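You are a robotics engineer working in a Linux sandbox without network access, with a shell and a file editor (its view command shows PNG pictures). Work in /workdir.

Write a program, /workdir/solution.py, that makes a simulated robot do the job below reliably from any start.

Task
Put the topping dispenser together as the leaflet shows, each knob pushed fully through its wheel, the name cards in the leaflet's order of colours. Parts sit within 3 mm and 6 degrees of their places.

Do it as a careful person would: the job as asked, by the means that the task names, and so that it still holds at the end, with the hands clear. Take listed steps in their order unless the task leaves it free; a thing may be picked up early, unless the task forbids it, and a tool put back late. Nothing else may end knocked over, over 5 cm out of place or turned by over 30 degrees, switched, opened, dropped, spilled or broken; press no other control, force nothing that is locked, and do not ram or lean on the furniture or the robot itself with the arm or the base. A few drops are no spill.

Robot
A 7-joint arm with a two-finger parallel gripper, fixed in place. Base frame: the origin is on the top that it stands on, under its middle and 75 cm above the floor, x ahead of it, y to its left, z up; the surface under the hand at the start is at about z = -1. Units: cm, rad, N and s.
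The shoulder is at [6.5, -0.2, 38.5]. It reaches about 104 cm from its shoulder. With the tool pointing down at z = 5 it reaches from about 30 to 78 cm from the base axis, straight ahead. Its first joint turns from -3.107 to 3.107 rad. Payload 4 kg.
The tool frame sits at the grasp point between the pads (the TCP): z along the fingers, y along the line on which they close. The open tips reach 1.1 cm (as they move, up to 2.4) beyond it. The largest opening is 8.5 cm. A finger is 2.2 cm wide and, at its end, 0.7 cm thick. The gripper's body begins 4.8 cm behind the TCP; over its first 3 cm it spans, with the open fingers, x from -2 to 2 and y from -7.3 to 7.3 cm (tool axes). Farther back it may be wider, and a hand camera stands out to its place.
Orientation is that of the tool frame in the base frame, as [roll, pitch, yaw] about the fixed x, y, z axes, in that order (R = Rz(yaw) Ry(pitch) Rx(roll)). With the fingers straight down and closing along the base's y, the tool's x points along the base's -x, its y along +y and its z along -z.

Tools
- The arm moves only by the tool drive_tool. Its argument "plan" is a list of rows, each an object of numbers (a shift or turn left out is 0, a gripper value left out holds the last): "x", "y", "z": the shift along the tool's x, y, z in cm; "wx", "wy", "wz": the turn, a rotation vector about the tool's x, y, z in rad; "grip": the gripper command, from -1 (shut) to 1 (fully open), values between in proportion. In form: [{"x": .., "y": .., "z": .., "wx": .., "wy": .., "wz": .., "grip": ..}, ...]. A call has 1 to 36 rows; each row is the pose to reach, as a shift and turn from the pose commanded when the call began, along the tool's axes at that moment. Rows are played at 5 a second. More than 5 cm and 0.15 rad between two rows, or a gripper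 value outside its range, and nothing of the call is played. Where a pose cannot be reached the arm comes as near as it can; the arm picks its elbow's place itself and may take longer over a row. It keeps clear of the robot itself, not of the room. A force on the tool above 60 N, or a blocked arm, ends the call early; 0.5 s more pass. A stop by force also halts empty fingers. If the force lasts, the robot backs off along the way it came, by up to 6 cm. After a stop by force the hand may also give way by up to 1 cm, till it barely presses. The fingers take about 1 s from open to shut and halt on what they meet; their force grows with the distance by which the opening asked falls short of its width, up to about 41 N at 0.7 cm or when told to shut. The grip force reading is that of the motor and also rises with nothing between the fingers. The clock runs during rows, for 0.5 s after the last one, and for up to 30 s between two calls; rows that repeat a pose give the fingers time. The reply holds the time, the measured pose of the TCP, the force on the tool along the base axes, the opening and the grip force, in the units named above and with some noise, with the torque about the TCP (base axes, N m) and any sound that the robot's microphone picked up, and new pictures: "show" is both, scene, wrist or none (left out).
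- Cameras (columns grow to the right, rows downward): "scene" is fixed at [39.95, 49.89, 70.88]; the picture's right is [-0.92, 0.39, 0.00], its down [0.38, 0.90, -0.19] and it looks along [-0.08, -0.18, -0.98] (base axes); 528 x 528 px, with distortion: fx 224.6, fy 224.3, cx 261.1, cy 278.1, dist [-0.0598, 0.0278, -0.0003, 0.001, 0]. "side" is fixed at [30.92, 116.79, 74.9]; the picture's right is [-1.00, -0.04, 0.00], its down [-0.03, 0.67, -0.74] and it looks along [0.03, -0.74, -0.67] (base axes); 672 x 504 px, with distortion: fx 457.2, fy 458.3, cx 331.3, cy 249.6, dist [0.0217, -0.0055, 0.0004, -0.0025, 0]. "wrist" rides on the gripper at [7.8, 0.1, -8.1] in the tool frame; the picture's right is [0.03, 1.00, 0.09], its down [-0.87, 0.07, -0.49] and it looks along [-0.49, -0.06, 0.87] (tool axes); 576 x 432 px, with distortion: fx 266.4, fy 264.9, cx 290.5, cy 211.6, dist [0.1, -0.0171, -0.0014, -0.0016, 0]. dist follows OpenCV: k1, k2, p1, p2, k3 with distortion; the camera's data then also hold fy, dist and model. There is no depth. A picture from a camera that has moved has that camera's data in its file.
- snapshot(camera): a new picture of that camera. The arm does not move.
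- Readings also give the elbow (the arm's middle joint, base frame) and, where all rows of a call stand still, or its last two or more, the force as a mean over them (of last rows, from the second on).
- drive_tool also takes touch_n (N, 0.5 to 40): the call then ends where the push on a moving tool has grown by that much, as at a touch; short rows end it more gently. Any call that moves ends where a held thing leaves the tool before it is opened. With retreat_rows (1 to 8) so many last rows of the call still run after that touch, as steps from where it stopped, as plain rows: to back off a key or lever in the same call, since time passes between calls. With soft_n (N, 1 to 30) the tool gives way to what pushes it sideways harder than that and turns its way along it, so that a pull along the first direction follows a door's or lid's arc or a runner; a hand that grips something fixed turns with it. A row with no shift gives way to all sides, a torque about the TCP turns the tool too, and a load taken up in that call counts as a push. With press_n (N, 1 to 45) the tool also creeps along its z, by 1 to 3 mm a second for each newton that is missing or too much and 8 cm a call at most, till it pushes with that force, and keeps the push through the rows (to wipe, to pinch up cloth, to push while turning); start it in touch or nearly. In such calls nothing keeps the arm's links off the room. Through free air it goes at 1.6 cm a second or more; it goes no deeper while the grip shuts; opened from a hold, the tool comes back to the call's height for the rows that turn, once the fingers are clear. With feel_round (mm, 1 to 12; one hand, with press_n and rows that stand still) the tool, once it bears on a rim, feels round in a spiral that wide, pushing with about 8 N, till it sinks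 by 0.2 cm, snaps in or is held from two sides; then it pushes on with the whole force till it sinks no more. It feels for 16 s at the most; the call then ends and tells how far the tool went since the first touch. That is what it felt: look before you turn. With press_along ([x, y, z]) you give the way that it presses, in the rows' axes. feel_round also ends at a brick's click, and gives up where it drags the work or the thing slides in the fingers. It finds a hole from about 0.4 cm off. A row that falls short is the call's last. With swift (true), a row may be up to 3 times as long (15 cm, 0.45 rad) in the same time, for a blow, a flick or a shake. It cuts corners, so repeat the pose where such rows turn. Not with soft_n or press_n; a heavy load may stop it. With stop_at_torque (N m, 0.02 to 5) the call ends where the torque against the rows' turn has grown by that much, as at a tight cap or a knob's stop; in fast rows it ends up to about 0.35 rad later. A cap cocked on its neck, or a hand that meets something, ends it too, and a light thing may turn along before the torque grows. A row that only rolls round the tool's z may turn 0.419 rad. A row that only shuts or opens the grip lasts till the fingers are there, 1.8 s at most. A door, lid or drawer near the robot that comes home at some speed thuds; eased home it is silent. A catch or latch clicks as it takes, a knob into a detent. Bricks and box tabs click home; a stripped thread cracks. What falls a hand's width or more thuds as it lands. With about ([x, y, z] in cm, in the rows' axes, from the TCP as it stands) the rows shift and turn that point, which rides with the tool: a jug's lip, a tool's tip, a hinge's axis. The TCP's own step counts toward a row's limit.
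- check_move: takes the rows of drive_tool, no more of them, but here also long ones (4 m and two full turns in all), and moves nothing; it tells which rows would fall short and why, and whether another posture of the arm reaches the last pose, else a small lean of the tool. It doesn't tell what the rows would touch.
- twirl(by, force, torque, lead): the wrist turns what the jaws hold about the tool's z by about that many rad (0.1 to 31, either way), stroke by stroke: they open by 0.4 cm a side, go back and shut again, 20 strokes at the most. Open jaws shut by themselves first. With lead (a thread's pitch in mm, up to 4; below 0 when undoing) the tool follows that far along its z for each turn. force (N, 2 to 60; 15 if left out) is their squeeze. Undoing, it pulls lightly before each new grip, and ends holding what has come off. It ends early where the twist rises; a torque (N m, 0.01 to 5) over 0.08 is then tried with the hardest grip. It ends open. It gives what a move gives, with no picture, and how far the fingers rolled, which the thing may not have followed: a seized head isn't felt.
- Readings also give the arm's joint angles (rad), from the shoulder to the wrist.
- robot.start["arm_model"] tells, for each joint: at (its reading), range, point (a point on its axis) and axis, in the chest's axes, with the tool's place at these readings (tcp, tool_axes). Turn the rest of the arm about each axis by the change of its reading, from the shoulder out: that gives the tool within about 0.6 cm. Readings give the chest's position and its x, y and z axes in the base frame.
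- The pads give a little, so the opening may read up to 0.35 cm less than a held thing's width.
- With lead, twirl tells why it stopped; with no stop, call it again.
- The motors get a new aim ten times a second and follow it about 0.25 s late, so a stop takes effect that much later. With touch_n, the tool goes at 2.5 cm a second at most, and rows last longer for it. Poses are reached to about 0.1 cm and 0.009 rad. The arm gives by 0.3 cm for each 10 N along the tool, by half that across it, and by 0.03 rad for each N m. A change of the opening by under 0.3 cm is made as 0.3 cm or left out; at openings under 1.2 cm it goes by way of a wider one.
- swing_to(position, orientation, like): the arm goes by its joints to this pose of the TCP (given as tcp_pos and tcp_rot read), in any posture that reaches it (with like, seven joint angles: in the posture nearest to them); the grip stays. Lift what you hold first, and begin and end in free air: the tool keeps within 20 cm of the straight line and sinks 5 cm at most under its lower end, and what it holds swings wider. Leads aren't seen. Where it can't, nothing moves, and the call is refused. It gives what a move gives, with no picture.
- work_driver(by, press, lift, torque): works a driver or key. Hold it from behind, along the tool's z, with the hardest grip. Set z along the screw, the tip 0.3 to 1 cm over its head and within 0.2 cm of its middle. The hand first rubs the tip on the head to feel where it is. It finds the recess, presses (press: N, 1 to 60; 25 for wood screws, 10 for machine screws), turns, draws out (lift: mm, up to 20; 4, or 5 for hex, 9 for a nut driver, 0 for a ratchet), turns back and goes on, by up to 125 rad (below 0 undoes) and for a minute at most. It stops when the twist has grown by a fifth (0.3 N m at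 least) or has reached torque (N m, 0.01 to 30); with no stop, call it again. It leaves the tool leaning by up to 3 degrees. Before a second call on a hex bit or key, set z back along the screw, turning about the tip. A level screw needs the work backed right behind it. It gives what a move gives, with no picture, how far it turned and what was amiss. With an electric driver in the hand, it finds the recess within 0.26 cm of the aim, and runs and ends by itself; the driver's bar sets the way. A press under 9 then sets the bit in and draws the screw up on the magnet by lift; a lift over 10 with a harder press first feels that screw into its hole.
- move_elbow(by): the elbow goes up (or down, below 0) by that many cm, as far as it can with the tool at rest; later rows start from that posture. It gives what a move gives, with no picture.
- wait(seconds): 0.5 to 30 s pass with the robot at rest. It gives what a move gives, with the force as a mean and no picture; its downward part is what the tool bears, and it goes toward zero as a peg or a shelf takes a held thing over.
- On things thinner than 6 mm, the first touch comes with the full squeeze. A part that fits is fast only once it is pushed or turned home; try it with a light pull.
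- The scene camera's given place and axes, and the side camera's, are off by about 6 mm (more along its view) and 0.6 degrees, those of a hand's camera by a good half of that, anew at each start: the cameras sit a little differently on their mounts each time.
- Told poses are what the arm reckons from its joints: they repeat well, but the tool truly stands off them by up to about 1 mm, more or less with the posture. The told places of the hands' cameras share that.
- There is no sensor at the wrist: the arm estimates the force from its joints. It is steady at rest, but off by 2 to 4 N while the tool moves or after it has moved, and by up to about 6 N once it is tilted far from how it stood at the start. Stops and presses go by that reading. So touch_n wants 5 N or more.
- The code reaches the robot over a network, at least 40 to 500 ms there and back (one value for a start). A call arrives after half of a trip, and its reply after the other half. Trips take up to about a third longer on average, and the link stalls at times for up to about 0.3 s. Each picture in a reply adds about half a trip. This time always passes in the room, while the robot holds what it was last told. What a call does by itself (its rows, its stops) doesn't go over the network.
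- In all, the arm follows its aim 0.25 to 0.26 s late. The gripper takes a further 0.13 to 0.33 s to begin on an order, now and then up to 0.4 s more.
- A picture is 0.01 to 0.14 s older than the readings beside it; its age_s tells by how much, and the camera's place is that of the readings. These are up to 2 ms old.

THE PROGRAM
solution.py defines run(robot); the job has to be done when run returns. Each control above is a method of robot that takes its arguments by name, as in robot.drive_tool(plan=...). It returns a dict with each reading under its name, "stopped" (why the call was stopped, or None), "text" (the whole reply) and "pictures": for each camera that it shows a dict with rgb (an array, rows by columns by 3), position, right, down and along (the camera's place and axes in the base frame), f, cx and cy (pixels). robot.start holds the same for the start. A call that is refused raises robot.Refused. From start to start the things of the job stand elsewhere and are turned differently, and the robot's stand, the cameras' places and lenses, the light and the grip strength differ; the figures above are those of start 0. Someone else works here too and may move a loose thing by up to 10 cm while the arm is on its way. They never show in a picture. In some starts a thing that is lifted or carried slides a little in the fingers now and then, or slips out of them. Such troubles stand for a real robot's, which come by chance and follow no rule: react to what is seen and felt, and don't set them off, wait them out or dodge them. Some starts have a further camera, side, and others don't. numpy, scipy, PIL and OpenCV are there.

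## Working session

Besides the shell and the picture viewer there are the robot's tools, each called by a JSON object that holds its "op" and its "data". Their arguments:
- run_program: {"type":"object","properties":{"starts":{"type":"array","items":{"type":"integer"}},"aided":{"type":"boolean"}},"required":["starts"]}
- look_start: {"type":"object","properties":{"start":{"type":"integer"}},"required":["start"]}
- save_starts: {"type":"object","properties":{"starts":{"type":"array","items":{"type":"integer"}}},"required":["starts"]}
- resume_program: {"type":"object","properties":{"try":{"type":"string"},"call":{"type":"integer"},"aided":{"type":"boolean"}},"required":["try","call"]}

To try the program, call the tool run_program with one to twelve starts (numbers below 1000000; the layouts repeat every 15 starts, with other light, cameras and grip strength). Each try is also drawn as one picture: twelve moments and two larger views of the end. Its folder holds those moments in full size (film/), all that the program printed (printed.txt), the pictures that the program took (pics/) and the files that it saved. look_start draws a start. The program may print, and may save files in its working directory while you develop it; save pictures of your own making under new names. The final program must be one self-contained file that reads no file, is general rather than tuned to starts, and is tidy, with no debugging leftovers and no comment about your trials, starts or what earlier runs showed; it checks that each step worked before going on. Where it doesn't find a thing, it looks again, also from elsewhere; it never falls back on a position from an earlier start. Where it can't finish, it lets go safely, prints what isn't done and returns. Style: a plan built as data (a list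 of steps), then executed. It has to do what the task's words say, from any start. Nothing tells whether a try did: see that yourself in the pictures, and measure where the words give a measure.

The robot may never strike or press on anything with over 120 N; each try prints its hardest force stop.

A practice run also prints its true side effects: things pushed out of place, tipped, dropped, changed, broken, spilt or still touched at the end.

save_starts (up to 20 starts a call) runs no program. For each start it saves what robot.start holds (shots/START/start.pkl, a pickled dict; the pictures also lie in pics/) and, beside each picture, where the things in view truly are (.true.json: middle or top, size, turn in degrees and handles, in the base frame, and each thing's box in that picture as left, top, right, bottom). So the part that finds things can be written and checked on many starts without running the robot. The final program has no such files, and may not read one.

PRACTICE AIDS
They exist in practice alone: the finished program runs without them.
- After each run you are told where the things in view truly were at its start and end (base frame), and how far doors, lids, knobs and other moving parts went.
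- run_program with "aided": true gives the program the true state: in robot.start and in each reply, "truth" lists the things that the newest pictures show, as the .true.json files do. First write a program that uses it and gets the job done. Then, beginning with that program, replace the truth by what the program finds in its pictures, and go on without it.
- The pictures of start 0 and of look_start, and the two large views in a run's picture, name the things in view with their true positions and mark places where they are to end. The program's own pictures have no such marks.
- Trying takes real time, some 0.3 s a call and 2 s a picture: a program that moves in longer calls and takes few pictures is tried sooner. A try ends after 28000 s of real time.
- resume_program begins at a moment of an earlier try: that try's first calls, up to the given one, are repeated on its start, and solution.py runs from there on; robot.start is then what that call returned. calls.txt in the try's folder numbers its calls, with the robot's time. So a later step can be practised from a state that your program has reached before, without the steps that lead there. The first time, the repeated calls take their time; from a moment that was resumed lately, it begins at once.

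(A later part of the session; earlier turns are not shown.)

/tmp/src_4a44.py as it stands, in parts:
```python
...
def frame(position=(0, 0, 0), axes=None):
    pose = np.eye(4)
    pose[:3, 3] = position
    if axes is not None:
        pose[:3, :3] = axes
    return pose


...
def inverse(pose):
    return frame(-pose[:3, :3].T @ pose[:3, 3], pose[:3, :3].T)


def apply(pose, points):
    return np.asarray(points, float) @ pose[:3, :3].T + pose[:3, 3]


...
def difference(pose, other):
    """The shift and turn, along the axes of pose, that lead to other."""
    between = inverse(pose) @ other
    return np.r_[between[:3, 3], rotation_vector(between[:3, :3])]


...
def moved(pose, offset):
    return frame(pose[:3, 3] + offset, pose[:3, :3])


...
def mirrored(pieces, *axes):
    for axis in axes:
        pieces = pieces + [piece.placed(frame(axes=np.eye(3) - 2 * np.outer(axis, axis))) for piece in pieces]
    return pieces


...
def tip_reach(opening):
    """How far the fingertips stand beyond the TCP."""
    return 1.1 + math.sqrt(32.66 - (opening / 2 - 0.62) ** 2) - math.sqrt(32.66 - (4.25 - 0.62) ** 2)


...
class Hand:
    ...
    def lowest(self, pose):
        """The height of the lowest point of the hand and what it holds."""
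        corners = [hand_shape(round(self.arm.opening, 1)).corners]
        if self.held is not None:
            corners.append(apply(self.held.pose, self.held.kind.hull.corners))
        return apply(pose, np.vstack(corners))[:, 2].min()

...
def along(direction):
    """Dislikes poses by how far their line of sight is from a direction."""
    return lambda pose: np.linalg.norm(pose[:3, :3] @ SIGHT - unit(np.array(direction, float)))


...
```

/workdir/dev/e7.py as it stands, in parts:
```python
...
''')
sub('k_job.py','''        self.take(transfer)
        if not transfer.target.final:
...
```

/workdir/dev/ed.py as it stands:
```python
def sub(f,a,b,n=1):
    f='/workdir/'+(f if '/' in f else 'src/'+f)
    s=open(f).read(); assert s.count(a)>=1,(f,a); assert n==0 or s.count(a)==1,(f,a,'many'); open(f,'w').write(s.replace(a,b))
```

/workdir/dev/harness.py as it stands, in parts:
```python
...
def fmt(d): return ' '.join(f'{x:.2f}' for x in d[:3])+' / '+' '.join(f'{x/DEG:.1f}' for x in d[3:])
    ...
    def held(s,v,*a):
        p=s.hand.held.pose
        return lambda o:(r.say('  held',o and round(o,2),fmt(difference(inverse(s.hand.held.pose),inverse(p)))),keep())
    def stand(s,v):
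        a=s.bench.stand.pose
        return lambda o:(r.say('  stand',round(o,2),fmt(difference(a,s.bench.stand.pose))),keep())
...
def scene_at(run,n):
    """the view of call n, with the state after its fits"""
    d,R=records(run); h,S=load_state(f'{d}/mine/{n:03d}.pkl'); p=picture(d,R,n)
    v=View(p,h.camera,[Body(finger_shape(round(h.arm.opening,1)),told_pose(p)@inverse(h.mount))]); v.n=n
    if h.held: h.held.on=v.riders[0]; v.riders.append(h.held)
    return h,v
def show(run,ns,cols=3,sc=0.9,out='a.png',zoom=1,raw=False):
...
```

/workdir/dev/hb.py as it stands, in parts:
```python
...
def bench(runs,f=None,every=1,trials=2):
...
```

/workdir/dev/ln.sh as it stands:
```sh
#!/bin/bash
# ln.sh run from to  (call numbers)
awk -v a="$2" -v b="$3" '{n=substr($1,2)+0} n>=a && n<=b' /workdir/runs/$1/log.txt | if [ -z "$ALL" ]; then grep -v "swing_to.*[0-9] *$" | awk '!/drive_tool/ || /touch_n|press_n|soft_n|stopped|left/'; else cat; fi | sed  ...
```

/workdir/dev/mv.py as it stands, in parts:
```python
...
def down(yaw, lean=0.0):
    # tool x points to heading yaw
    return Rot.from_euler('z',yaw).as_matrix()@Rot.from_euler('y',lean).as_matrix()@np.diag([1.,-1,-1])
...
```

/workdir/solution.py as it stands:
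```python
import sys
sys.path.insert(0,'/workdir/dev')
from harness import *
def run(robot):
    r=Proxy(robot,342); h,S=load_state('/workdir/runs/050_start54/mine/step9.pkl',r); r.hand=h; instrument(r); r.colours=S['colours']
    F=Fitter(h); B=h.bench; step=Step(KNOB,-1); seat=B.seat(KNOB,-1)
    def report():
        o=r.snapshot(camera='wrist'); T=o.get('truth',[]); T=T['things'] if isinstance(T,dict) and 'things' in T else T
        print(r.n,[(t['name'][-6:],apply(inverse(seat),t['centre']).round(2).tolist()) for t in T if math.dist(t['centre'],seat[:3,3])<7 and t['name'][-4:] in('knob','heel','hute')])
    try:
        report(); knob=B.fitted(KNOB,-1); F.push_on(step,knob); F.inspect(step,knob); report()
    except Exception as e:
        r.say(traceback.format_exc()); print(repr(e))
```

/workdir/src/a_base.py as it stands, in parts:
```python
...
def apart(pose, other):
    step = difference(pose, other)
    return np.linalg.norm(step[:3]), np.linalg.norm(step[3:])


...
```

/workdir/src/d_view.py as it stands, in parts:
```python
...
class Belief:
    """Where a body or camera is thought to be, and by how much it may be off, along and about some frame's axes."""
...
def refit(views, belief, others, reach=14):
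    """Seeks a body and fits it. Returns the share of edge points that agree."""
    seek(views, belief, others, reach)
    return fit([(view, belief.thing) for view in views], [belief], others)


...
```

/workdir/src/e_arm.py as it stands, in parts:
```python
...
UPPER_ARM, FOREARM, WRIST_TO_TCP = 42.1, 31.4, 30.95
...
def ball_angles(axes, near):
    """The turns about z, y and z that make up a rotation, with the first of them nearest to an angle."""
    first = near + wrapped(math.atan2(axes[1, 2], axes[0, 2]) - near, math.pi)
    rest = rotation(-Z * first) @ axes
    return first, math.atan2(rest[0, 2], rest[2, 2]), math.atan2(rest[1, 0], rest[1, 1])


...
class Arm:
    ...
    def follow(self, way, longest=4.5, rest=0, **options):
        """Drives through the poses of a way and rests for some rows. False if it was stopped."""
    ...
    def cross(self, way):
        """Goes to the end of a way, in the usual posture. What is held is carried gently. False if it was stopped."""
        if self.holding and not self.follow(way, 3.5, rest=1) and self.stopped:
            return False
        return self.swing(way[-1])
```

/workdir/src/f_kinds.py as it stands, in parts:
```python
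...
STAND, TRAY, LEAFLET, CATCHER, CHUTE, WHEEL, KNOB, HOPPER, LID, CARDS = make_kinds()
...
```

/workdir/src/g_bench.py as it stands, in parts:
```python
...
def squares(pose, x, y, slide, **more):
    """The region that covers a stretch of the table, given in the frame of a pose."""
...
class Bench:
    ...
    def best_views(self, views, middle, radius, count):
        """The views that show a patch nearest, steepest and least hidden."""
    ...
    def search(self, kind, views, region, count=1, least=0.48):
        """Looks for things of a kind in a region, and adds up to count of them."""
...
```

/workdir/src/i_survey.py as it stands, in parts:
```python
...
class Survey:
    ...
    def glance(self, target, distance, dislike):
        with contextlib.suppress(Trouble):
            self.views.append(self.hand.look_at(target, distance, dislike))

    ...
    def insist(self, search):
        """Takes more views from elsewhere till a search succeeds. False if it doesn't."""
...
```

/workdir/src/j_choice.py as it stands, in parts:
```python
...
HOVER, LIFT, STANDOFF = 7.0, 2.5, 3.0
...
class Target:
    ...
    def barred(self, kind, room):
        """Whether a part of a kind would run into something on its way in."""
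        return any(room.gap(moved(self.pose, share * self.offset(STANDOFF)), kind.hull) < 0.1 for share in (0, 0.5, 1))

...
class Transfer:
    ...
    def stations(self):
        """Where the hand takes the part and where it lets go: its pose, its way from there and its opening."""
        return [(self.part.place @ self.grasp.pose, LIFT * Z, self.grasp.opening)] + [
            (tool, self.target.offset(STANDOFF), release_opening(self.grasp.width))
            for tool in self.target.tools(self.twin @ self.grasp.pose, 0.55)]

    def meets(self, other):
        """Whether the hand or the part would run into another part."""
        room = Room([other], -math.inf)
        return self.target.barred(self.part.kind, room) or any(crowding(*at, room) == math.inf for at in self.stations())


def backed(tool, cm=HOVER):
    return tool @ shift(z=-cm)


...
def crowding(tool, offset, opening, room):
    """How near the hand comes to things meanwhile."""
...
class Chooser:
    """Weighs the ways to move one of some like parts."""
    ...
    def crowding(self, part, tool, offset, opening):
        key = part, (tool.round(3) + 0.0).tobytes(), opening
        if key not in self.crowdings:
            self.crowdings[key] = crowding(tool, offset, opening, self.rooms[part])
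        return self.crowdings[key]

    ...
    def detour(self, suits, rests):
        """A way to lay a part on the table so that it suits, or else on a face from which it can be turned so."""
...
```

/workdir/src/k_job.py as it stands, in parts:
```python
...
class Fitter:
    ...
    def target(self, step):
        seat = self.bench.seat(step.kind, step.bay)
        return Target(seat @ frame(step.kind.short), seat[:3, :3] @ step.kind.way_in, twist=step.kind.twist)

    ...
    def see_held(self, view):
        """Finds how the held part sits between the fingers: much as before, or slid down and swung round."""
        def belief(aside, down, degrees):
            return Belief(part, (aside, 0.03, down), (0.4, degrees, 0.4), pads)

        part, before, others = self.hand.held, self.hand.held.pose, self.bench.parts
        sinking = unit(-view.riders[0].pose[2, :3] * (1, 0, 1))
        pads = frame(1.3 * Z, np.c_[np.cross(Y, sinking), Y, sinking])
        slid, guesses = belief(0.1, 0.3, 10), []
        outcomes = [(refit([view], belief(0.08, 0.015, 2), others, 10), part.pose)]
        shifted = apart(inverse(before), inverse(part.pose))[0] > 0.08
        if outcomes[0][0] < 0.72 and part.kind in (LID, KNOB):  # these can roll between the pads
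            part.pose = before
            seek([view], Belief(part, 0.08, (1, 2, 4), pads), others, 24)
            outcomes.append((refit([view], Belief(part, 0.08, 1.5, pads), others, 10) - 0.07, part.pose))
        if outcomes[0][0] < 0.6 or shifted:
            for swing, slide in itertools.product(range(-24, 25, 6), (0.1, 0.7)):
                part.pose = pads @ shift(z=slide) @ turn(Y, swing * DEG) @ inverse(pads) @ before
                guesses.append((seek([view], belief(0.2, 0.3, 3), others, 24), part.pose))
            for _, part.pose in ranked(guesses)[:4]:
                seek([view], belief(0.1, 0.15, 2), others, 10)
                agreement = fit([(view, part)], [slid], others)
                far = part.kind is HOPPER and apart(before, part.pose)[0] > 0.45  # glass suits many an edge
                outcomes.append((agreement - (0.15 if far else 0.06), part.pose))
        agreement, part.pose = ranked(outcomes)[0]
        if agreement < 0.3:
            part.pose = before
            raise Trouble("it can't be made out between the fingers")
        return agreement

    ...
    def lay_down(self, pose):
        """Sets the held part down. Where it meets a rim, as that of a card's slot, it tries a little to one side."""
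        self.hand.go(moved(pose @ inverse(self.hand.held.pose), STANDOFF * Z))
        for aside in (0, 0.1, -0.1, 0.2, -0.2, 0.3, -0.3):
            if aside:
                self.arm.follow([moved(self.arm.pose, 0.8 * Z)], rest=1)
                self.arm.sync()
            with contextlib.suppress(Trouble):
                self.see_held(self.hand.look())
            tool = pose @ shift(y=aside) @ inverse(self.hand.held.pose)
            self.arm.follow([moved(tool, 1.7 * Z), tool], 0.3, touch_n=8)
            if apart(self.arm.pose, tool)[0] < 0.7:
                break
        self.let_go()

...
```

```bash
cd /workdir/dev; python - <<'E'
from ed import sub
sub('k_job.py','''        if outcomes[0][0] < 0.72 and part.kind in (LID, KNOB):  # these can roll between the pads
''','''        if outcomes[0][0] < {LID: 0.72, KNOB: 0.45}.get(part.kind, 0):  # these can roll between the pads
''')
E
python - <<'E'
from harness import *
h,v=scene_at('050_start64',426); p=h.held.pose; print(Fitter(h).see_held(v),fmt(difference(inverse(h.held.pose),inverse(p))))
E
cd ..; W=140 dev/ln.sh 050_start67 514 600 | grep -v "  stand\|settle lid\|t15"; W=140 dev/ln.sh 050_start74 508 680 | grep  "TROUBLE\|leads\|accept\|look_again\|STEP\|take"
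```

```text
0.6704993222159621 0.15 0.06 0.07 / 1.8 -0.9 -4.5
[517 stand 0.84 0.03 0.02 0 / 0 0.0 -0.0
[517 host 0.63 -0.02 0.03 0 / 0 0 0.6
[517 measure hopper (right) 0.76 -0.03 0.06 0.04 / 0.1 -0.4 -0.7
[517 STEP 13 hopper (middle) 07:11:34
[517 take hopper [ 48.6 -24.6 -0.8] tilt 0 w 0.3
[520 settle hopper 0 0 0 0 / 0 0.0 0.0
[520 TROUBLE in grip it isn't where it was
[520 look_again [ 48.6 -24.6 5. ]
[528 leads hopper 4 [(0.85, [41.3, -19.7, 4.9]), (0.85, [41.3, -19.7, 4.9]), (0.85, [41.3, -19.7, 4.9])] cpu 157
[528 accept hopper [ 41.3 -19.7 4.9] up [-0.01 -0. 1. ]
[528 STEP 14 chute (middle) 07:12:02
[531 stand 0.83 0.02 0 0 / 0 0 0.0
[531 measure chute (middle) 0.85 -0.06 0.02 0.02 / -0.1 0 -0.5
[531 take hopper [ 41.3 -19.7 -0.8] tilt 0 w 0.3
[534 settle hopper 0.76 0.03 -0.01 0 / 0 0 0.1
[535 3 t9 [ 44.89 -21.73 10.06] F [1.9, -2.1, -0.1] w 2.59 0 
[538 held 0.82 0 0 0 / 0.1 -0.1 0.0
[542 stand 0.91 -0.03 0.01 0 / 0 0 -0.0
[545 held 0.74 -0.01 0.01 0 / 0 0 0.0
[545 stand 0.78 0.02 -0.01 0 / 0 0 -0.1
[545 host 0.78 -0.03 0.04 0 / 0 0 0.2
[545 insert tilt 0 [35.35 15.07 22.94]
[547 6 t8 [35.39 15.13 23.03] F [0.1, -1.5, 1.6] w 0.3 36.2 
[547 inserted hopper (middle) probes 1 [ 0.07 -0.03 0.09]
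[552 stand 0.84 0 -0.04 -0.01 / 0 0 0.0
[552 host 0.56 0.02 0.06 0 / 0 0 0.4
[552 measure hopper (middle) 0.79 0.04 0.03 0.02 / 0 -0.1 -0.3
[552 STEP 15 hopper (left) 07:12:40
[552 take hopper [ 13.2 -21.8 -0.7] tilt 10 w 0.3
[556 settle hopper 0.79 0.04 -0.12 -0.02 / -0.4 0 0.0
[557 3 t9 [ 17.2 -23.07 10.14] F [0.7, 0.0, 0.6] w 2.59 0.1 
[560 TROUBLE in see_held it can't be made out between the fingers
[560 lay_down [ 46.9 -22. -0.8]
[565 TROUBLE in see_held it can't be made out between the fingers
[566 9 t8 [ 47.76 -17.93 12.17] F [-0.6, -0.4, 1.9] w 0.3 36.3 stopped in row 6: TOUCH
[568 look_again [ 17.2 -23. 12.6]
[577 STEP 16 chute (left) 07:13:17
[581 stand 0.76 0.02 0.02 0 / 0 0 -0.1
[581 measure chute (left) 0.86 0.03 0.03 -0.01 / 0.1 0.1 -0.4
[581 take hopper [ 47. -22. 1.3] tilt 0 w 0.3
[585 settle hopper 0 0 0 0 / 0 0.0 0.0
[585 TROUBLE in grip it isn't where it was
[585 look_again [ 47. -22. 7.1]
[593 leads hopper 4 [(0.8, [46.9, -22.1, 4.9]), (0.74, [46.9, -22.1, 4.9]), (0.07, [28.0, -26.9, 3.5])] cpu 175
[599 leads hopper 5 [(0.78, [46.9, -22.1, 4.9]), (0.78, [46.9, -22.1, 4.9]), (0.72, [46.9, -22.1, 4.9])] cpu 178
[599 accept hopper [ 46.9 -22.1 4.9] up [-0. -0. 1.]
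[599 STEP 17 chute (left) 07:14:03
[511 TROUBLE in go it slipped out of the fingers
[512 look_again [ 35.2 -12.9 26.5]
[520 leads hopper 4 [(0.74, [17.5, -32.4, 4.1]), (0.07, [19.7, -11.5, 4.0]), (0.07, [45.8, -5.4, 5.5])] cpu 153
[526 leads hopper 5 [(0.01, [17.5, -32.4, 4.1]), (0.01, [17.9, -33.3, 5.1]), (-0.05, [17.5, -28.3, 4.0])] cpu 169
[526 leads hopper 7 [(0.7, [58.6, 4.2, 3.4]), (0.42, [58.4, 5.5, 4.1]), (0.39, [57.9, 5.1, 4.5])] cpu 226
[532 leads hopper 5 [(0.07, [52.6, 6.3, 4.0]), (0.01, [58.6, 4.2, 3.4]), (0.01, [52.6, 6.3, 4.0])] cpu 245
[538 leads hopper 5 [(0.01, [58.4, 5.5, 4.1]), (0.01, [58.9, 5.9, 4.1]), (-0.05, [53.8, 7.6, 4.0])] cpu 263
[568 leads hopper 28 [(0.34, [-18.7, 73.3, 3.0]), (0.32, [-19.0, 73.2, 4.0]), (0.26, [-14.6, 72.7, 3.9])] cpu 344
[601 leads hopper 43 [(0.34, [-18.7, 73.3, 3.0]), (0.32, [-19.0, 73.2, 4.0]), (0.26, [-14.6, 72.7, 3.9])] cpu 426
[601 STEP 13 chute (right) 07:19:34
[604 take hopper [ 12.4 -19.6 -0.3] tilt 10 w 0.3
[628 STEP 14 hopper (middle) 07:20:35
[628 TROUBLE in advance it wasn't found
[637 look_again [27.6 27.8 27.6]
[645 leads hopper 4 [(0.49, [22.8, 11.8, 14.1]), (0.47, [22.9, 11.9, 14.1]), (0.45, [23.4, 12.5, 15.1])] cpu 480
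[652 leads hopper 5 [(0.46, [25.0, 16.8, 14.0]), (0.43, [24.4, 16.0, 13.2]), (0.37, [23.4, 7.7, 12.6])] cpu 519
[659 leads hopper 5 [(0.54, [25.6, 16.9, 13.9]), (0.49, [25.1, 16.6, 14.1]), (0.42, [25.0, 16.5, 14.1])] cpu 553
[666 leads hopper 5 [(0.39, [22.9, 4.6, 13.2]), (0.07, [23.1, 4.8, 14.1]), (0.07, [23.1, 6.2, 12.6])] cpu 581
[666 leads hopper 13 [(0.95, [38.1, -25.7, 4.0]), (0.89, [38.1, -25.7, 4.0]), (0.64, [8.0, 27.9, 3.9])] cpu 642
[666 accept hopper [ 38.1 -25.7 4. ] up [-0. 1. -0.]
[677 leads hopper 5 [(0.46, [11.2, 28.5, 3.2]), (0.07, [10.1, 28.3, 4.0]), (0.07, [12.5, 25.5, 4.0])] cpu 669
```

```bash
cd /workdir/dev; ls ../runs/050_start74/mine | grep "^5[12].*png" | tr '\n' ' '; python - <<'E'
from harness import *
ns=[int(f[-7:-4]) for f in sorted(glob.glob('/workdir/runs/050_start74/mine/5[12]*.png')) if 512<int(f[-7:-4])<=520]
show('050_start74',[('050_start67',560),('050_start67',565)]+ns,cols=3,sc=0.9)
E
```

```text
510.png 514.png 516.png 518.png 520.png 522.png 524.png 526.png 528.png 
```

View /workdir/v/a.png

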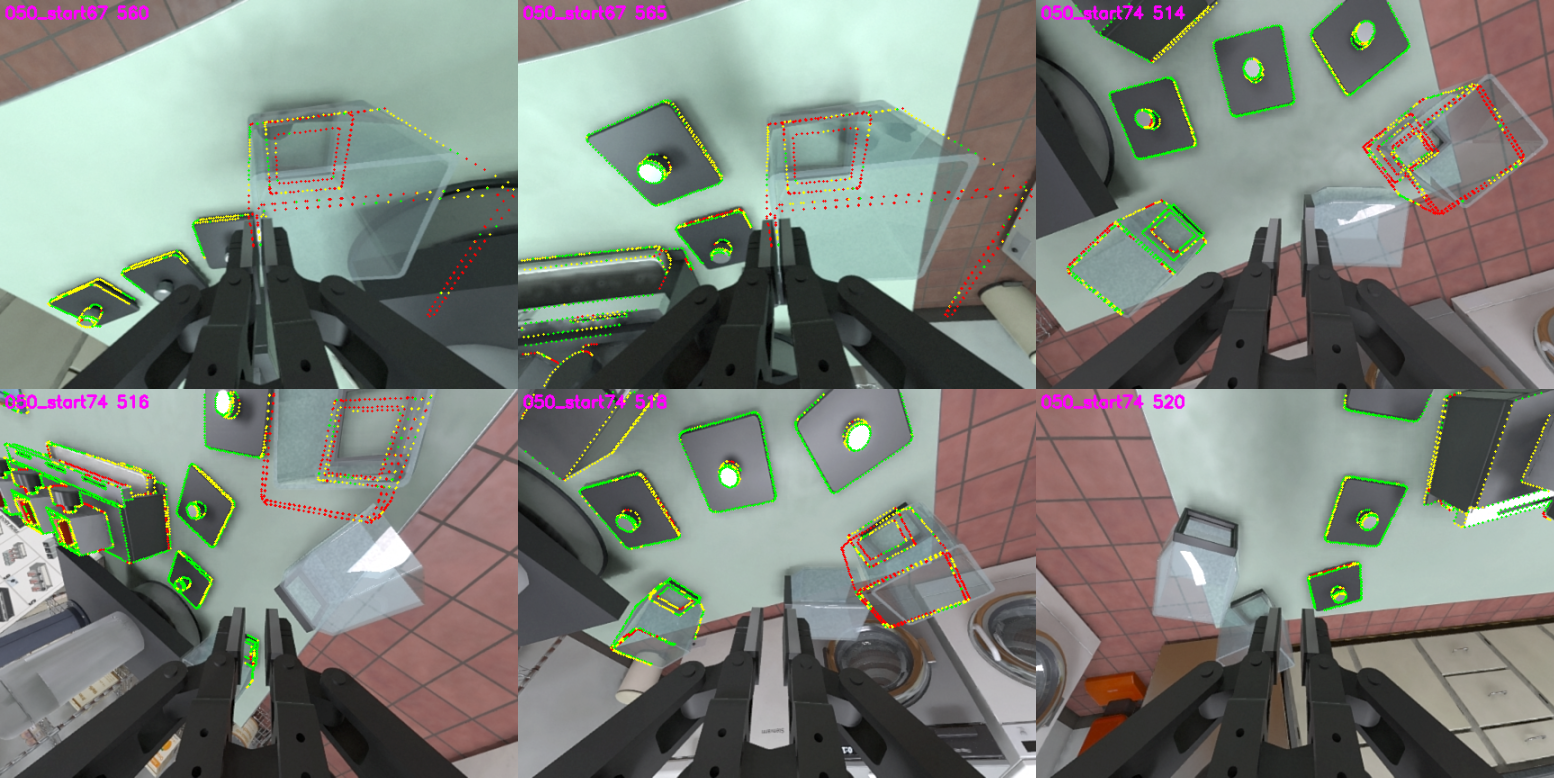

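```bash
cd /workdir; sed -n '/    def perches/,$p' src/i_survey.py | sed -n '1,75p'; sed -n '/^def fallen/,/^$/p' src/i_survey.py
```

```text
    def perches(self, kind, spot=SHOULDER, within=math.inf):
        """The regions near a spot where a thing may lie above the table: on the tray and on the stand."""
        stand, rests = self.bench.stand, [moved(rest, STAND_TOP * Z) for rest in kind.rests[:3]]
        top = Region(apply(stand.pose, np.outer(BAYS, PITCH * X)), 6, rests + [frame(CHUTE.seat)] * (kind is CHUTE),
                     [stand], fallen(kind)["slacks"])
        return [region for region in self.on_tray(kind) + [top] * (kind in STACK)
                if cdist([spot[:2]], region.spots[:, :2]).min() < within]

    def insist(self, search):
        """Takes more views from elsewhere till a search succeeds. False if it doesn't."""
        for direction in ((0.3, 0.4, -1), (-0.3, -0.3, -1)):
            if self.bench.missing(CATCHER) and np.mean([view.glare.mean() for view in self.views] or 0) > 0.06:
                self.look_from_afar(CATCHER)
            if search():
                return True
            self.overlook(25, 36, direction)
        return search()

    def look_from_afar(self, kind):
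        """Searches the scene camera's picture for a white thing, which is lost in the glare of the hand's."""
        bench, view = self.bench, View(self.hand.arm.robot.snapshot(camera="scene")["pictures"]["scene"], Camera())
        belief, known = Belief(view.camera, (0.6, 0.6, 1.2), 0.6), bench.without(bench.of(ROBOT)).parts
        for reaches in ((10, 8, 5, 4), (4, 2.5, 2)):
            fit([(view, part) for part in known], [belief], bench.parts, reaches)
        bench.search(kind, [view], self.anywhere(kind), least=0.55)

    def search(self, kinds, where):
        """Searches the views for things that lie as they usually do. True if none is missing then."""
        for kind in kinds:
            self.bench.search(kind, self.views, where(kind), self.bench.missing(kind))
        return not any(map(self.bench.missing, kinds))

    def track_down(self, where):
        """Follows up the likeliest places of the missing things. True if none is missing then."""
        bench = self.bench
        for kind in filter(bench.missing, ON_TABLE + ON_TRAY):
            enough = len(self.doubts) + 3
            for merit, part in bench.leads(kind, self.views, where(kind)):
                if not bench.missing(kind) or merit < 0.4 or len(self.doubts) == enough:
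                    break
                if not bench.overlaps(part) and all(math.dist(part.middle, doubt.middle) > 3
                                                    for _, doubt in self.doubts if doubt.kind is kind):
                    self.follow_up(merit, part)
        return not any(map(bench.missing, ON_TABLE + ON_TRAY))

    def follow_up(self, merit, part):
        """Takes a lead as found, after a close look from three sides unless it is beyond doubt."""
        kind, known = part.kind, len(self.views)
        if merit < 0.85:
            for direction in np.c_[polygon(0.6, 3), -np.ones(3)]:
                self.glance(part.middle, 28, along(direction))
            views = self.views[known:] + self.bench.best_views(self.views[:known], part.middle, 3, 2)
            regions = self.perches(kind, part.middle, 7) + [Region(part.middle[None], 4, **fallen(kind))]
            merit, part = (views and self.bench.leads(kind, views, regions, [part]) or [(0, part)])[0]
        if merit > 0.62 and not self.bench.overlaps(part):
            self.accept(part)
        else:
            self.doubts.append((merit, part))

    def accept(self, part):
        """Takes note of a part that was found. A card that lies flat is turned so that its light name is up."""
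        def lightness(pose):
            face = 0.2 * np.sign(pose[2, 1]) * Y
            return sum(sample(view.rgb, view.project(apply(pose, CARD_NAME + face))).mean() for view in views)

        self.bench.parts.append(part)
        if part.kind in CARDS.values():
            views = self.bench.best_views(self.views, part.middle, 3, 3)
            part.pose = max(part.pose, part.pose @ shift(z=3.4) @ turn(Y, math.pi),
                            key=lightness if abs(part.pose[2, 2]) < 0.94 else lambda pose: pose[2, 2])

    def read_colours(self):
        """The cards' colours in the leaflet's picture from above, from left to right."""
        def colour_at(x, y, half_width):
            patch = np.stack([*np.meshgrid(np.linspace(-half_width, half_width, 25) + x, np.linspace(-0.15, 0.15, 5) + y),
def fallen(kind):
    """How a thing may lie that has been dropped or moved."""
    return dict(rests=kind.rests, slacks=[(0.05, 0), (0.4, 25 / kind.shape.radius)])
```

```bash
cd /workdir/dev; python - <<'E'
from ed import sub
sub('k_job.py','''        """Sets the held part down. Where it meets a rim, as that of a card's slot, it tries a little to one side."""
''','''        """Sets the held part down. Where a card meets the rim of its slot, it tries a little to one side."""
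''')
sub('k_job.py','''            if apart(self.arm.pose, tool)[0] < 0.7:
                break
''','''            if apart(self.arm.pose, tool)[0] < 0.7 or self.hand.held.kind not in CARDS.values():
                break
''')
E
cd ..; awk 'length>120{print FILENAME":"FNR": "$0}' src/*.py | sed 's/src\///'; cat src/l_run.py; sed -n 1,30p src/a_base.py
```

```text
d_view.py:154:     ticks = np.arange(-room - rim - int(body.shape.radius / cell), room + rim + int(body.shape.radius / cell) + 1) * cell
d_view.py:373:         table = np.float32(np.max([np.roll(merits, k, 1) * (1 - (k / (slack + 1)) ** 2) for k in range(-slack, slack + 1)], 0))
e_arm.py:38:     return np.r_[ball_angles(upper, math.atan2(out[1], out[0])), elbow, ball_angles(wrist, 0)] * (1, 1, -1, 1, -1, 1, -1)
e_arm.py:63:             and bend < 1.97 and abs(spin) < 2.93 and UPPER_ARM * math.sin(lift) + FOREARM * math.sin(lift + elbow) > 14):
f_kinds.py:22:         pose = frame(contact - (tip_reach(width) - depth) * along, np.c_[np.cross(side * across, along), side * across, along])
f_kinds.py:118:                                                                                box(2.5, (2.5, 2.8), (6.3, CHUTE_TOP))], Y)
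g_bench.py:227:             for view in self.best_views(views, apply(body.pose, sign.middle), 0.7 * (slide + sign.radius), kind.glances):
i_survey.py:27:         if not self.insist(lambda: self.search([LEAFLET], lambda _: squares(bench.stand.pose, (-30, 66), (-6, 44), 14))):
i_survey.py:220:             patch = np.stack([*np.meshgrid(np.linspace(-half_width, half_width, 25) + x, np.linspace(-0.15, 0.15, 5) + y),
i_survey.py:225:         for direction, distance in (((0, 0.6, -1), 22), ((0.3, 0.4, -1), 19), ((-0.3, 0.9, -1), 25), ((0, 0.2, -1), 30)):
j_choice.py:60:         return self.target.barred(self.part.kind, room) or any(crowding(*at, room) == math.inf for at in self.stations())
j_choice.py:83:     for pose in (tool, *(backed(tool, cm) for cm in (1, 2.5, 4.5, HOVER)), moved(tool, offset / 2), moved(tool, offset)):
j_choice.py:141:                 transfer = Chooser(self.bench, [stray]).detour(lambda laid: not wanted.meets(laid), stray.kind.rests[:1])
k_job.py:28:     offsets = [(frame(short * out), cm, degrees) for short, cm, degrees in ((0, 0.08, 1), (0.4, 0.25, 4), (0.9, 0.3, 5))]
k_job.py:205:             outcomes.append((refit(views, Belief(wheel, (0.02, 0.1, 0.02), (0.5, 5, 0.5)), self.bench.parts), wheel.pose))
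k_job.py:314:         self.arm.follow([moved(self.arm.pose, (self.bench.table - self.hand.lowest(self.arm.pose)) * Z)], 0.4, touch_n=6)

# ----------------------------------------------------------------------------------------------
# The job
# ----------------------------------------------------------------------------------------------

TRIES = 12


def make_plan(colours, bays):
    """The leaflet's steps in its order; then the outer parts once more, to see that they still sit."""
    chutes, wheels, knobs, hoppers, lids = ([Step(kind, bay, STACK[:k]) for bay in bays(kind)]
                                            for k, kind in enumerate(STACK))
    catcher, cards = Step(CATCHER, 0), [Step(CARDS[colour], bay) for bay, colour in zip(BAYS, colours)]
    return [catcher, Step(LID), *chutes, *wheels, *knobs, Step(HOPPER), *hoppers, *lids, *cards, catcher, *lids]


class Job:
    def __init__(self, robot):
        self.bench = Bench()
        self.hand = Hand(robot, self.bench)
        self.survey, self.fitter = Survey(self.hand), Fitter(self.hand)

    def prepare(self):
        """Looks round and reads the leaflet, once more from elsewhere if need be. Returns the plan."""
        for veer in (0, 14, -14):
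            try:
                self.survey.take_stock(veer)
                return make_plan(self.survey.read_colours(), self.bench.far_bays_first)
            except Trouble as trouble:
                reason = str(trouble)
        print(f"Nothing is done: {reason}.")
        return []

    def carry_out(self, step):
        """Works at a step till it is seen to be done. Returns None, or why it isn't."""
        if not all(self.bench.fitted(kind, step.bay) for kind in step.needs):
            return "an earlier part is missing"
        troubles = ["it doesn't sit in its place"]
        for _ in range(TRIES):
            try:
                self.empty_hand()
                if self.fitter.advance(step):
                    return None
            except Trouble as trouble:
                troubles.append(str(trouble))
                self.recover(step, self.hand.arm.pose[:3, 3] if trouble.spot is None else trouble.spot)
                if troubles.count(str(trouble)) > (1 if self.bench.missing(step.kind) else 3):
                    break
                if step.needs and not self.bench.fitted(step.kind, step.bay) \
                        and self.carry_out(Step(step.kind.host, step.bay)):
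                    return "an earlier part has come off"
        return troubles[-1]

    def empty_hand(self):
        if self.hand.arm.holding:
            self.fitter.put_aside()
        elif self.hand.held:
            self.hand.arm.set_opening(self.hand.arm.opening + 1.2)
        self.hand.held = None

    def recover(self, step, spot):
        """Frees the hand and sees how things stand where the trouble was."""
        for _ in range(2):
            with contextlib.suppress(Trouble):
                self.empty_hand()
                self.fitter.look_into(step, spot)
                self.survey.look_again(spot)
                return self.survey.look_everywhere()

    def finish(self):
        """Leaves the hand empty and high above everything."""
        with contextlib.suppress(Trouble):
            self.empty_hand()
            pose = self.hand.arm.pose
            self.hand.go(within_reach(moved(pose, Z * max(36 - pose[2, 3], 0))))


def run(robot):
    job = Job(robot)
    plan = job.prepare()
    reasons = {step: job.carry_out(step) for step in plan}
    job.finish()
    for step, reason in reasons.items():
        if reason:
            print(f"Not done: {step}: {reason}.")
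import contextlib
import copy
import functools
import itertools
import math
from dataclasses import dataclass, field, replace

import cv2
import numpy as np
from scipy import ndimage
from scipy.spatial import ConvexHull
from scipy.spatial.distance import cdist
from scipy.spatial.transform import Rotation

# ----------------------------------------------------------------------------------------------
# Rigid transforms (4 x 4, cm)
# ----------------------------------------------------------------------------------------------

X, Y, Z = np.eye(3)
DEG = math.pi / 180


def rotation(vector):
    return cv2.Rodrigues(np.array(vector, float))[0]


def rotation_vector(matrix):
    return Rotation.from_matrix(matrix).as_rotvec()
```

```bash
cd /workdir/dev; sed -n 115,121p ../src/f_kinds.py; sed -n 16,58p ../src/i_survey.py; sed -n 217,240p ../src/i_survey.py; sed -n 60,66p ../src/e_arm.py
```

```text
    shape = chute_shape()
    walls = mirrored([box((2.5, 2.8), 2.8, (SPIGOT, CHUTE_TOP))], X) + mirrored([box(2.5, (2, 2.8), (SPIGOT, 6.3)),
                                                                               box(2.5, (2.5, 2.8), (6.3, CHUTE_TOP))], Y)
    faces = both(turns(Z, 4), [shift(z=4.1) @ turn(Y, quarter)])
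    chute = Kind("chute", shape, Shape(walls + [box(2.1, 1.6, (0, SPIGOT))]), range(0, 360, 15),
                 lying(shape, upright, turn(X, quarter), turn(Y, quarter), turn(X, half)),
    def __init__(self, hand):
        self.hand, self.bench, self.views = hand, hand.bench, []
        self.doubts = []  # leads that a close look didn't bear out

    def take_stock(self, veer):
        """Finds everything afresh. The first views are veered by some degrees."""
        bench = self.bench
        bench.parts, bench.headroom, self.hand.camera, self.views = bench.of(ROBOT), 29.0, Camera(), []
        self.find_stand(veer)
        self.overlook(33, 42, -Z)
        self.calibrate()
        if not self.insist(lambda: self.search([LEAFLET], lambda _: squares(bench.stand.pose, (-30, 66), (-6, 44), 14))):
            raise Trouble("the leaflet wasn't found")
        bench.headroom = 13.0
        self.circle_stand()
        self.calibrate()
        self.insist(lambda: self.search(ON_TABLE, self.anywhere))
        bench.headroom = 0.0
        for tray in bench.of(TRAY):
            for direction in ((0, 0.6, -1), (0, -0.4, -1)):
                self.glance(tray.middle, 26, along(tray.pose[:3, :3] @ direction))
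        for kind in ON_TRAY:
            for region in self.on_tray(kind):
                bench.search(kind, self.views, region, kind.count, 0.66)
        self.map_table()
        self.look_everywhere()

    def map_table(self):
        """Finds where the table is bare, but for the things of the job: there it shows even and in its tint."""
        bench = self.bench
        points = bench.tiles(*(np.array(WORK_AREA) + (-8, 8)), 2)
        seen, bare = np.zeros((2, len(points)))
        for view in self.views:
            sight, pixels = points - view.pose[:3, 3], view.project(points)
            open_to_view = view.shows(pixels) & (unit(sight)[:, 2] < -0.6)
            for offset in np.c_[polygon(1.2, 4), np.zeros(4)]:
                open_to_view &= view.expect(points + offset, bench.parts + view.riders)[1] == NOTHING
            seen += open_to_view
            bare += open_to_view & (sample(view.table_mask, pixels[None])[0] > 0)
        own = np.min([part.kind.hull.distance(apply(inverse(part.place), points)) for part in bench.parts
                      if part.kind not in (ROBOT, LEAFLET)], 0) < 3
        free = own | (bare > 0.45 * seen)
        bench.spots, bench.foreign = points[free], points[~free]
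    def read_colours(self):
        """The cards' colours in the leaflet's picture from above, from left to right."""
        def colour_at(x, y, half_width):
            patch = np.stack([*np.meshgrid(np.linspace(-half_width, half_width, 25) + x, np.linspace(-0.15, 0.15, 5) + y),
                              np.zeros((5, 25))], -1)
            return np.median(sample(view.rgb, view.project(apply(leaflet.pose @ LEAFLET_PAGE, patch))).mean(0), 0) + 1

        leaflet, = self.bench.of(LEAFLET)
        for direction, distance in (((0, 0.6, -1), 22), ((0.3, 0.4, -1), 19), ((-0.3, 0.9, -1), 25), ((0, 0.2, -1), 30)):
            self.glance(apply(leaflet.pose @ LEAFLET_PAGE, LEAFLET_STRIPS[1]), distance,
                        along(leaflet.pose[:3, :3] @ direction))
            view = self.views[-1]
            self.bench.settle(leaflet, [view] + self.bench.best_views(self.views[:-1], leaflet.middle, 15, 2))
            grey = np.median([colour_at(x, y, 0.6) for x, y, _ in np.array(LEAFLET_STRIPS[:2]) + 2.8 * X], 0)
            hues = [hue(np.log(colour_at(x, y, 1.2) / grey)) for x, y, _ in LEAFLET_STRIPS]
            for order in itertools.permutations(CARD_COLOURS):
                if all(seen @ unit(hue(np.log(CARD_COLOURS[name]))) > max(0.75 * np.linalg.norm(seen), 0.04)
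                       for seen, name in zip(hues, order)):
                    return order
        raise Trouble("the leaflet's order of colours can't be read")
    """How near a posture is to the ends of the joints' ranges; infinite beyond them."""
    base, lift, twist, elbow, roll, bend, spin = joints
    if not (abs(base) < 2.7 and abs(twist) < 1.1 and 0.25 < elbow < 2.49 and abs(roll) < (1.5 if bend > 0.2 else 0.4)
            and bend < 1.97 and abs(spin) < 2.93 and UPPER_ARM * math.sin(lift) + FOREARM * math.sin(lift + elbow) > 14):
        return math.inf
    return (max(abs(spin) - 2.4, 0) * 2 + max(0.5 - elbow, 0) * 2 + max(elbow - 2.35, 0) * 4
            + max(bend - 1.75, 0) * 3 + abs(twist))
```

```bash
cd /workdir/dev; python - <<'E'
from ed import sub
sub('d_view.py','''    ticks = np.arange(-room - rim - int(body.shape.radius / cell), room + rim + int(body.shape.radius / cell) + 1) * cell
''','''    half_side = room + rim + int(body.shape.radius / cell)
    ticks = np.arange(-half_side, half_side + 1) * cell
''')
sub('d_view.py','''        table = np.float32(np.max([np.roll(merits, k, 1) * (1 - (k / (slack + 1)) ** 2) for k in range(-slack, slack + 1)], 0))
''','''        table = np.float32(np.max([np.roll(merits, k, 1) * (1 - (k / (slack + 1)) ** 2)
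                                   for k in range(-slack, slack + 1)], 0))
''')
sub('e_arm.py','''    return np.r_[ball_angles(upper, math.atan2(out[1], out[0])), elbow, ball_angles(wrist, 0)] * (1, 1, -1, 1, -1, 1, -1)
''','''    angles = np.r_[ball_angles(upper, math.atan2(out[1], out[0])), elbow, ball_angles(wrist, 0)]
    return angles * (1, 1, -1, 1, -1, 1, -1)
''')
sub('e_arm.py','''    if not (abs(base) < 2.7 and''','''    wrist_out = UPPER_ARM * math.sin(lift) + FOREARM * math.sin(lift + elbow)
    if not (abs(base) < 2.7 and''')
sub('e_arm.py','''abs(spin) < 2.93 and UPPER_ARM * math.sin(lift) + FOREARM * math.sin(lift + elbow) > 14):''','''abs(spin) < 2.93 and wrist_out > 14):''')
sub('f_kinds.py','''        pose = frame(contact - (tip_reach(width) - depth) * along, np.c_[np.cross(side * across, along), side * across, along])
''','''        axes = np.c_[np.cross(side * across, along), side * across, along]
        pose = frame(contact - (tip_reach(width) - depth) * along, axes)
''')
sub('f_kinds.py','''    walls = mirrored([box((2.5, 2.8), 2.8, (SPIGOT, CHUTE_TOP))], X) + mirrored([box(2.5, (2, 2.8), (SPIGOT, 6.3)),
                                                                               box(2.5, (2.5, 2.8), (6.3, CHUTE_TOP))], Y)
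''','''    walls = (mirrored([box((2.5, 2.8), 2.8, (SPIGOT, CHUTE_TOP))], X)
             + mirrored([box(2.5, (2, 2.8), (SPIGOT, 6.3)), box(2.5, (2.5, 2.8), (6.3, CHUTE_TOP))], Y))
''')
sub('g_bench.py','''            for view in self.best_views(views, apply(body.pose, sign.middle), 0.7 * (slide + sign.radius), kind.glances):
''','''            middle = apply(body.pose, sign.middle)
            for view in self.best_views(views, middle, 0.7 * (slide + sign.radius), kind.glances):
''')
sub('i_survey.py','''        if not self.insist(lambda: self.search([LEAFLET], lambda _: squares(bench.stand.pose, (-30, 66), (-6, 44), 14))):
''','''        behind = squares(bench.stand.pose, (-30, 66), (-6, 44), 14)
        if not self.insist(lambda: self.search([LEAFLET], lambda _: behind)):
''')
sub('i_survey.py','''            patch = np.stack([*np.meshgrid(np.linspace(-half_width, half_width, 25) + x, np.linspace(-0.15, 0.15, 5) + y),
                              np.zeros((5, 25))], -1)
''','''            grid = np.meshgrid(np.linspace(-half_width, half_width, 25) + x, np.linspace(-0.15, 0.15, 5) + y)
            patch = np.stack([*grid, np.zeros((5, 25))], -1)
''')
sub('i_survey.py','''        for direction, distance in (((0, 0.6, -1), 22), ((0.3, 0.4, -1), 19), ((-0.3, 0.9, -1), 25), ((0, 0.2, -1), 30)):
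            self.glance(apply(leaflet.pose @ LEAFLET_PAGE, LEAFLET_STRIPS[1]), distance,
                        along(leaflet.pose[:3, :3] @ direction))
''','''        for aside, ahead, distance in ((0, 0.6, 22), (0.3, 0.4, 19), (-0.3, 0.9, 25), (0, 0.2, 30)):
            self.glance(apply(leaflet.pose @ LEAFLET_PAGE, LEAFLET_STRIPS[1]), distance,
                        along(leaflet.pose[:3, :3] @ (aside, ahead, -1)))
''')
sub('j_choice.py','''        return self.target.barred(self.part.kind, room) or any(crowding(*at, room) == math.inf for at in self.stations())
''','''        return self.target.barred(self.part.kind, room) or math.inf in (crowding(*at, room) for at in self.stations())
''')
sub('j_choice.py','''    for pose in (tool, *(backed(tool, cm) for cm in (1, 2.5, 4.5, HOVER)), moved(tool, offset / 2), moved(tool, offset)):
''','''    for pose in (*(backed(tool, cm) for cm in (0, 1, 2.5, 4.5, HOVER)), moved(tool, offset / 2), moved(tool, offset)):
''')
sub('j_choice.py','''                transfer = Chooser(self.bench, [stray]).detour(lambda laid: not wanted.meets(laid), stray.kind.rests[:1])
''','''                chooser = Chooser(self.bench, [stray])
                transfer = chooser.detour(lambda laid: not wanted.meets(laid), stray.kind.rests[:1])
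''')
sub('k_job.py','''    offsets = [(frame(short * out), cm, degrees) for short, cm, degrees in ((0, 0.08, 1), (0.4, 0.25, 4), (0.9, 0.3, 5))]
''','''    offsets = [(np.eye(4), 0.08, 1), (frame(0.4 * out), 0.25, 4), (frame(0.9 * out), 0.3, 5)]
''')
sub('k_job.py','''            outcomes.append((refit(views, Belief(wheel, (0.02, 0.1, 0.02), (0.5, 5, 0.5)), self.bench.parts), wheel.pose))
''','''            belief = Belief(wheel, (0.02, 0.1, 0.02), (0.5, 5, 0.5))
            outcomes.append((refit(views, belief, self.bench.parts), wheel.pose))
''')
sub('k_job.py','''        self.arm.follow([moved(self.arm.pose, (self.bench.table - self.hand.lowest(self.arm.pose)) * Z)], 0.4, touch_n=6)
''','''        height = self.hand.lowest(self.arm.pose) - self.bench.table
        self.arm.follow([moved(self.arm.pose, -height * Z)], 0.4, touch_n=6)
''')
E
cd ..; awk 'length>120{print FILENAME":"FNR": "$0}' src/*.py; grep -c half_side src/d_view.py; sed -n '/    def push_on/,/    def push_home/p' src/k_job.py; cp -r src /tmp/src_bak15; python dev/mk.py; cd dev; python dry.py 050_start50
```

```text
2
    def push_on(self, step, knob):
        """Takes hold of a knob that is part way in, and droops, and drives it further."""
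        bench, seat = self.bench, self.bench.seat(KNOB, step.bay)
        x, y, z = apply(inverse(seat) @ knob.place, KNOB_HEAD * Y)
        short, overhang = KNOB_HEAD - y, KNOB_SHOULDER - y
        slope = max((-z - HOLE_PLAY) / overhang, 0.06)
        grasps = KNOB.grasps if short > 2 else KNOB.late_grasps if short > 0.5 else KNOB.last_grasps
        self.release(knob)
        knob.pose = seat @ shift(x, y, -HOLE_PLAY - slope * overhang) @ turn(X, slope) @ shift(y=-KNOB_HEAD)
        transfer = Chooser(bench.without([bench.host(KNOB, step.bay)]), [knob], grasps).transfer(self.target(step))
        if transfer is None:
            bench.parts.remove(knob)
            raise Trouble("it can't be driven further")
        grasp, last = transfer.grasp, grasps is KNOB.last_grasps
        self.grip(knob, grasp if last else replace(grasp, opening=min(grasp.width + short, grasp.opening)))
        self.arm.follow([seat @ shift(0, -short, -HOLE_PLAY) @ transfer.twin @ inverse(knob.pose)], 0.2, rest=1)
        short = self.drive(step, transfer.twin, NEARLY_HOME if short > 2 else 0, 5 if last else 50)
        self.let_go(step)
        if not last and 0.14 < short < 0.45:
            bench.reseat(knob, bench.off_seat(knob) * (0, 0, 0, 0, 1, 0) - short * np.eye(6)[1])
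            self.push_on(step, knob)

    def push_home(self, step, part):
050_start50 [30. -0.] 49 crum0.7 chut1.2 chut0.7 chut1.1 whee1.8 whee1.4 whee1.0 knob10.7 knob4.5 knob2.9 hopp0.1 hopp0.2 hopp0.7 lid0.1 lid0.2 lid1.0 oran3.1 purp3.6 teal4.9 7s
```

```bash
cd /workdir; ls; ls runs | tail -20; wc -l src/*.py; cat dev/mk.py
```

```text
dev
pics
runs
shots
solution.py
src
start0
v
046_start60
047_start50
048_start50
049_start38
049_start46
049_start50
049_start54
049_start56
049_start61
049_start62
049_start63
050_start50
050_start54
050_start64
050_start66
050_start67
050_start70
050_start72
050_start74
051_start54
   105 src/a_base.py
   122 src/b_shape.py
   122 src/c_parts.py
   428 src/d_view.py
   164 src/e_arm.py
   184 src/f_kinds.py
   307 src/g_bench.py
   151 src/h_hand.py
   237 src/i_survey.py
   176 src/j_choice.py
   474 src/k_job.py
    85 src/l_run.py
  2555 total
"""mk.py [final] : self-contained solution, instrumented unless final"""
import sys,glob,re
src=''.join(open(f).read() for f in sorted(glob.glob('/workdir/src/*.py')))
def cut(f,name):
    s=open('/workdir/dev/'+f).read(); m=re.search(r'^(def|class) '+name+r'\b.*?(?=^\S)',s+'\nX',re.S|re.M) ; a=m.start(); b=re.search(r'^\S',s[a+1:].split('\n',1)[1]+'\nX',re.M).start()
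    return s[a:s.index('\n',a)+1+b]
if 'final' not in sys.argv:
    src+='\nimport os,pickle,time,traceback\nnp.set_printoptions(precision=3,suppress=True,linewidth=170)\n'+cut('lib.py','Proxy')+''.join(cut('harness.py',n) for n in ('fmt','save_state','instrument','impatient'))+'''
_run=run
def run(robot):
  global r
  r=Proxy(robot); r.colours=None; instrument(r); impatient(r)
  try: _run(r)
  except Exception as e:
    r.say(traceback.format_exc()); print(repr(e))
'''
if 'drop' in sys.argv: src+=open('/workdir/dev/drop.py').read()
open('/workdir/solution.py','w').write(src)
```

```bash
cd /workdir; python dev/mk.py; python -c "import ast;ast.parse(open('solution.py').read())"; df -h /workdir | tail -1; du -sh runs
```

```text
/dev/vda        252G   19G   63G  23% /
17G	runs
```

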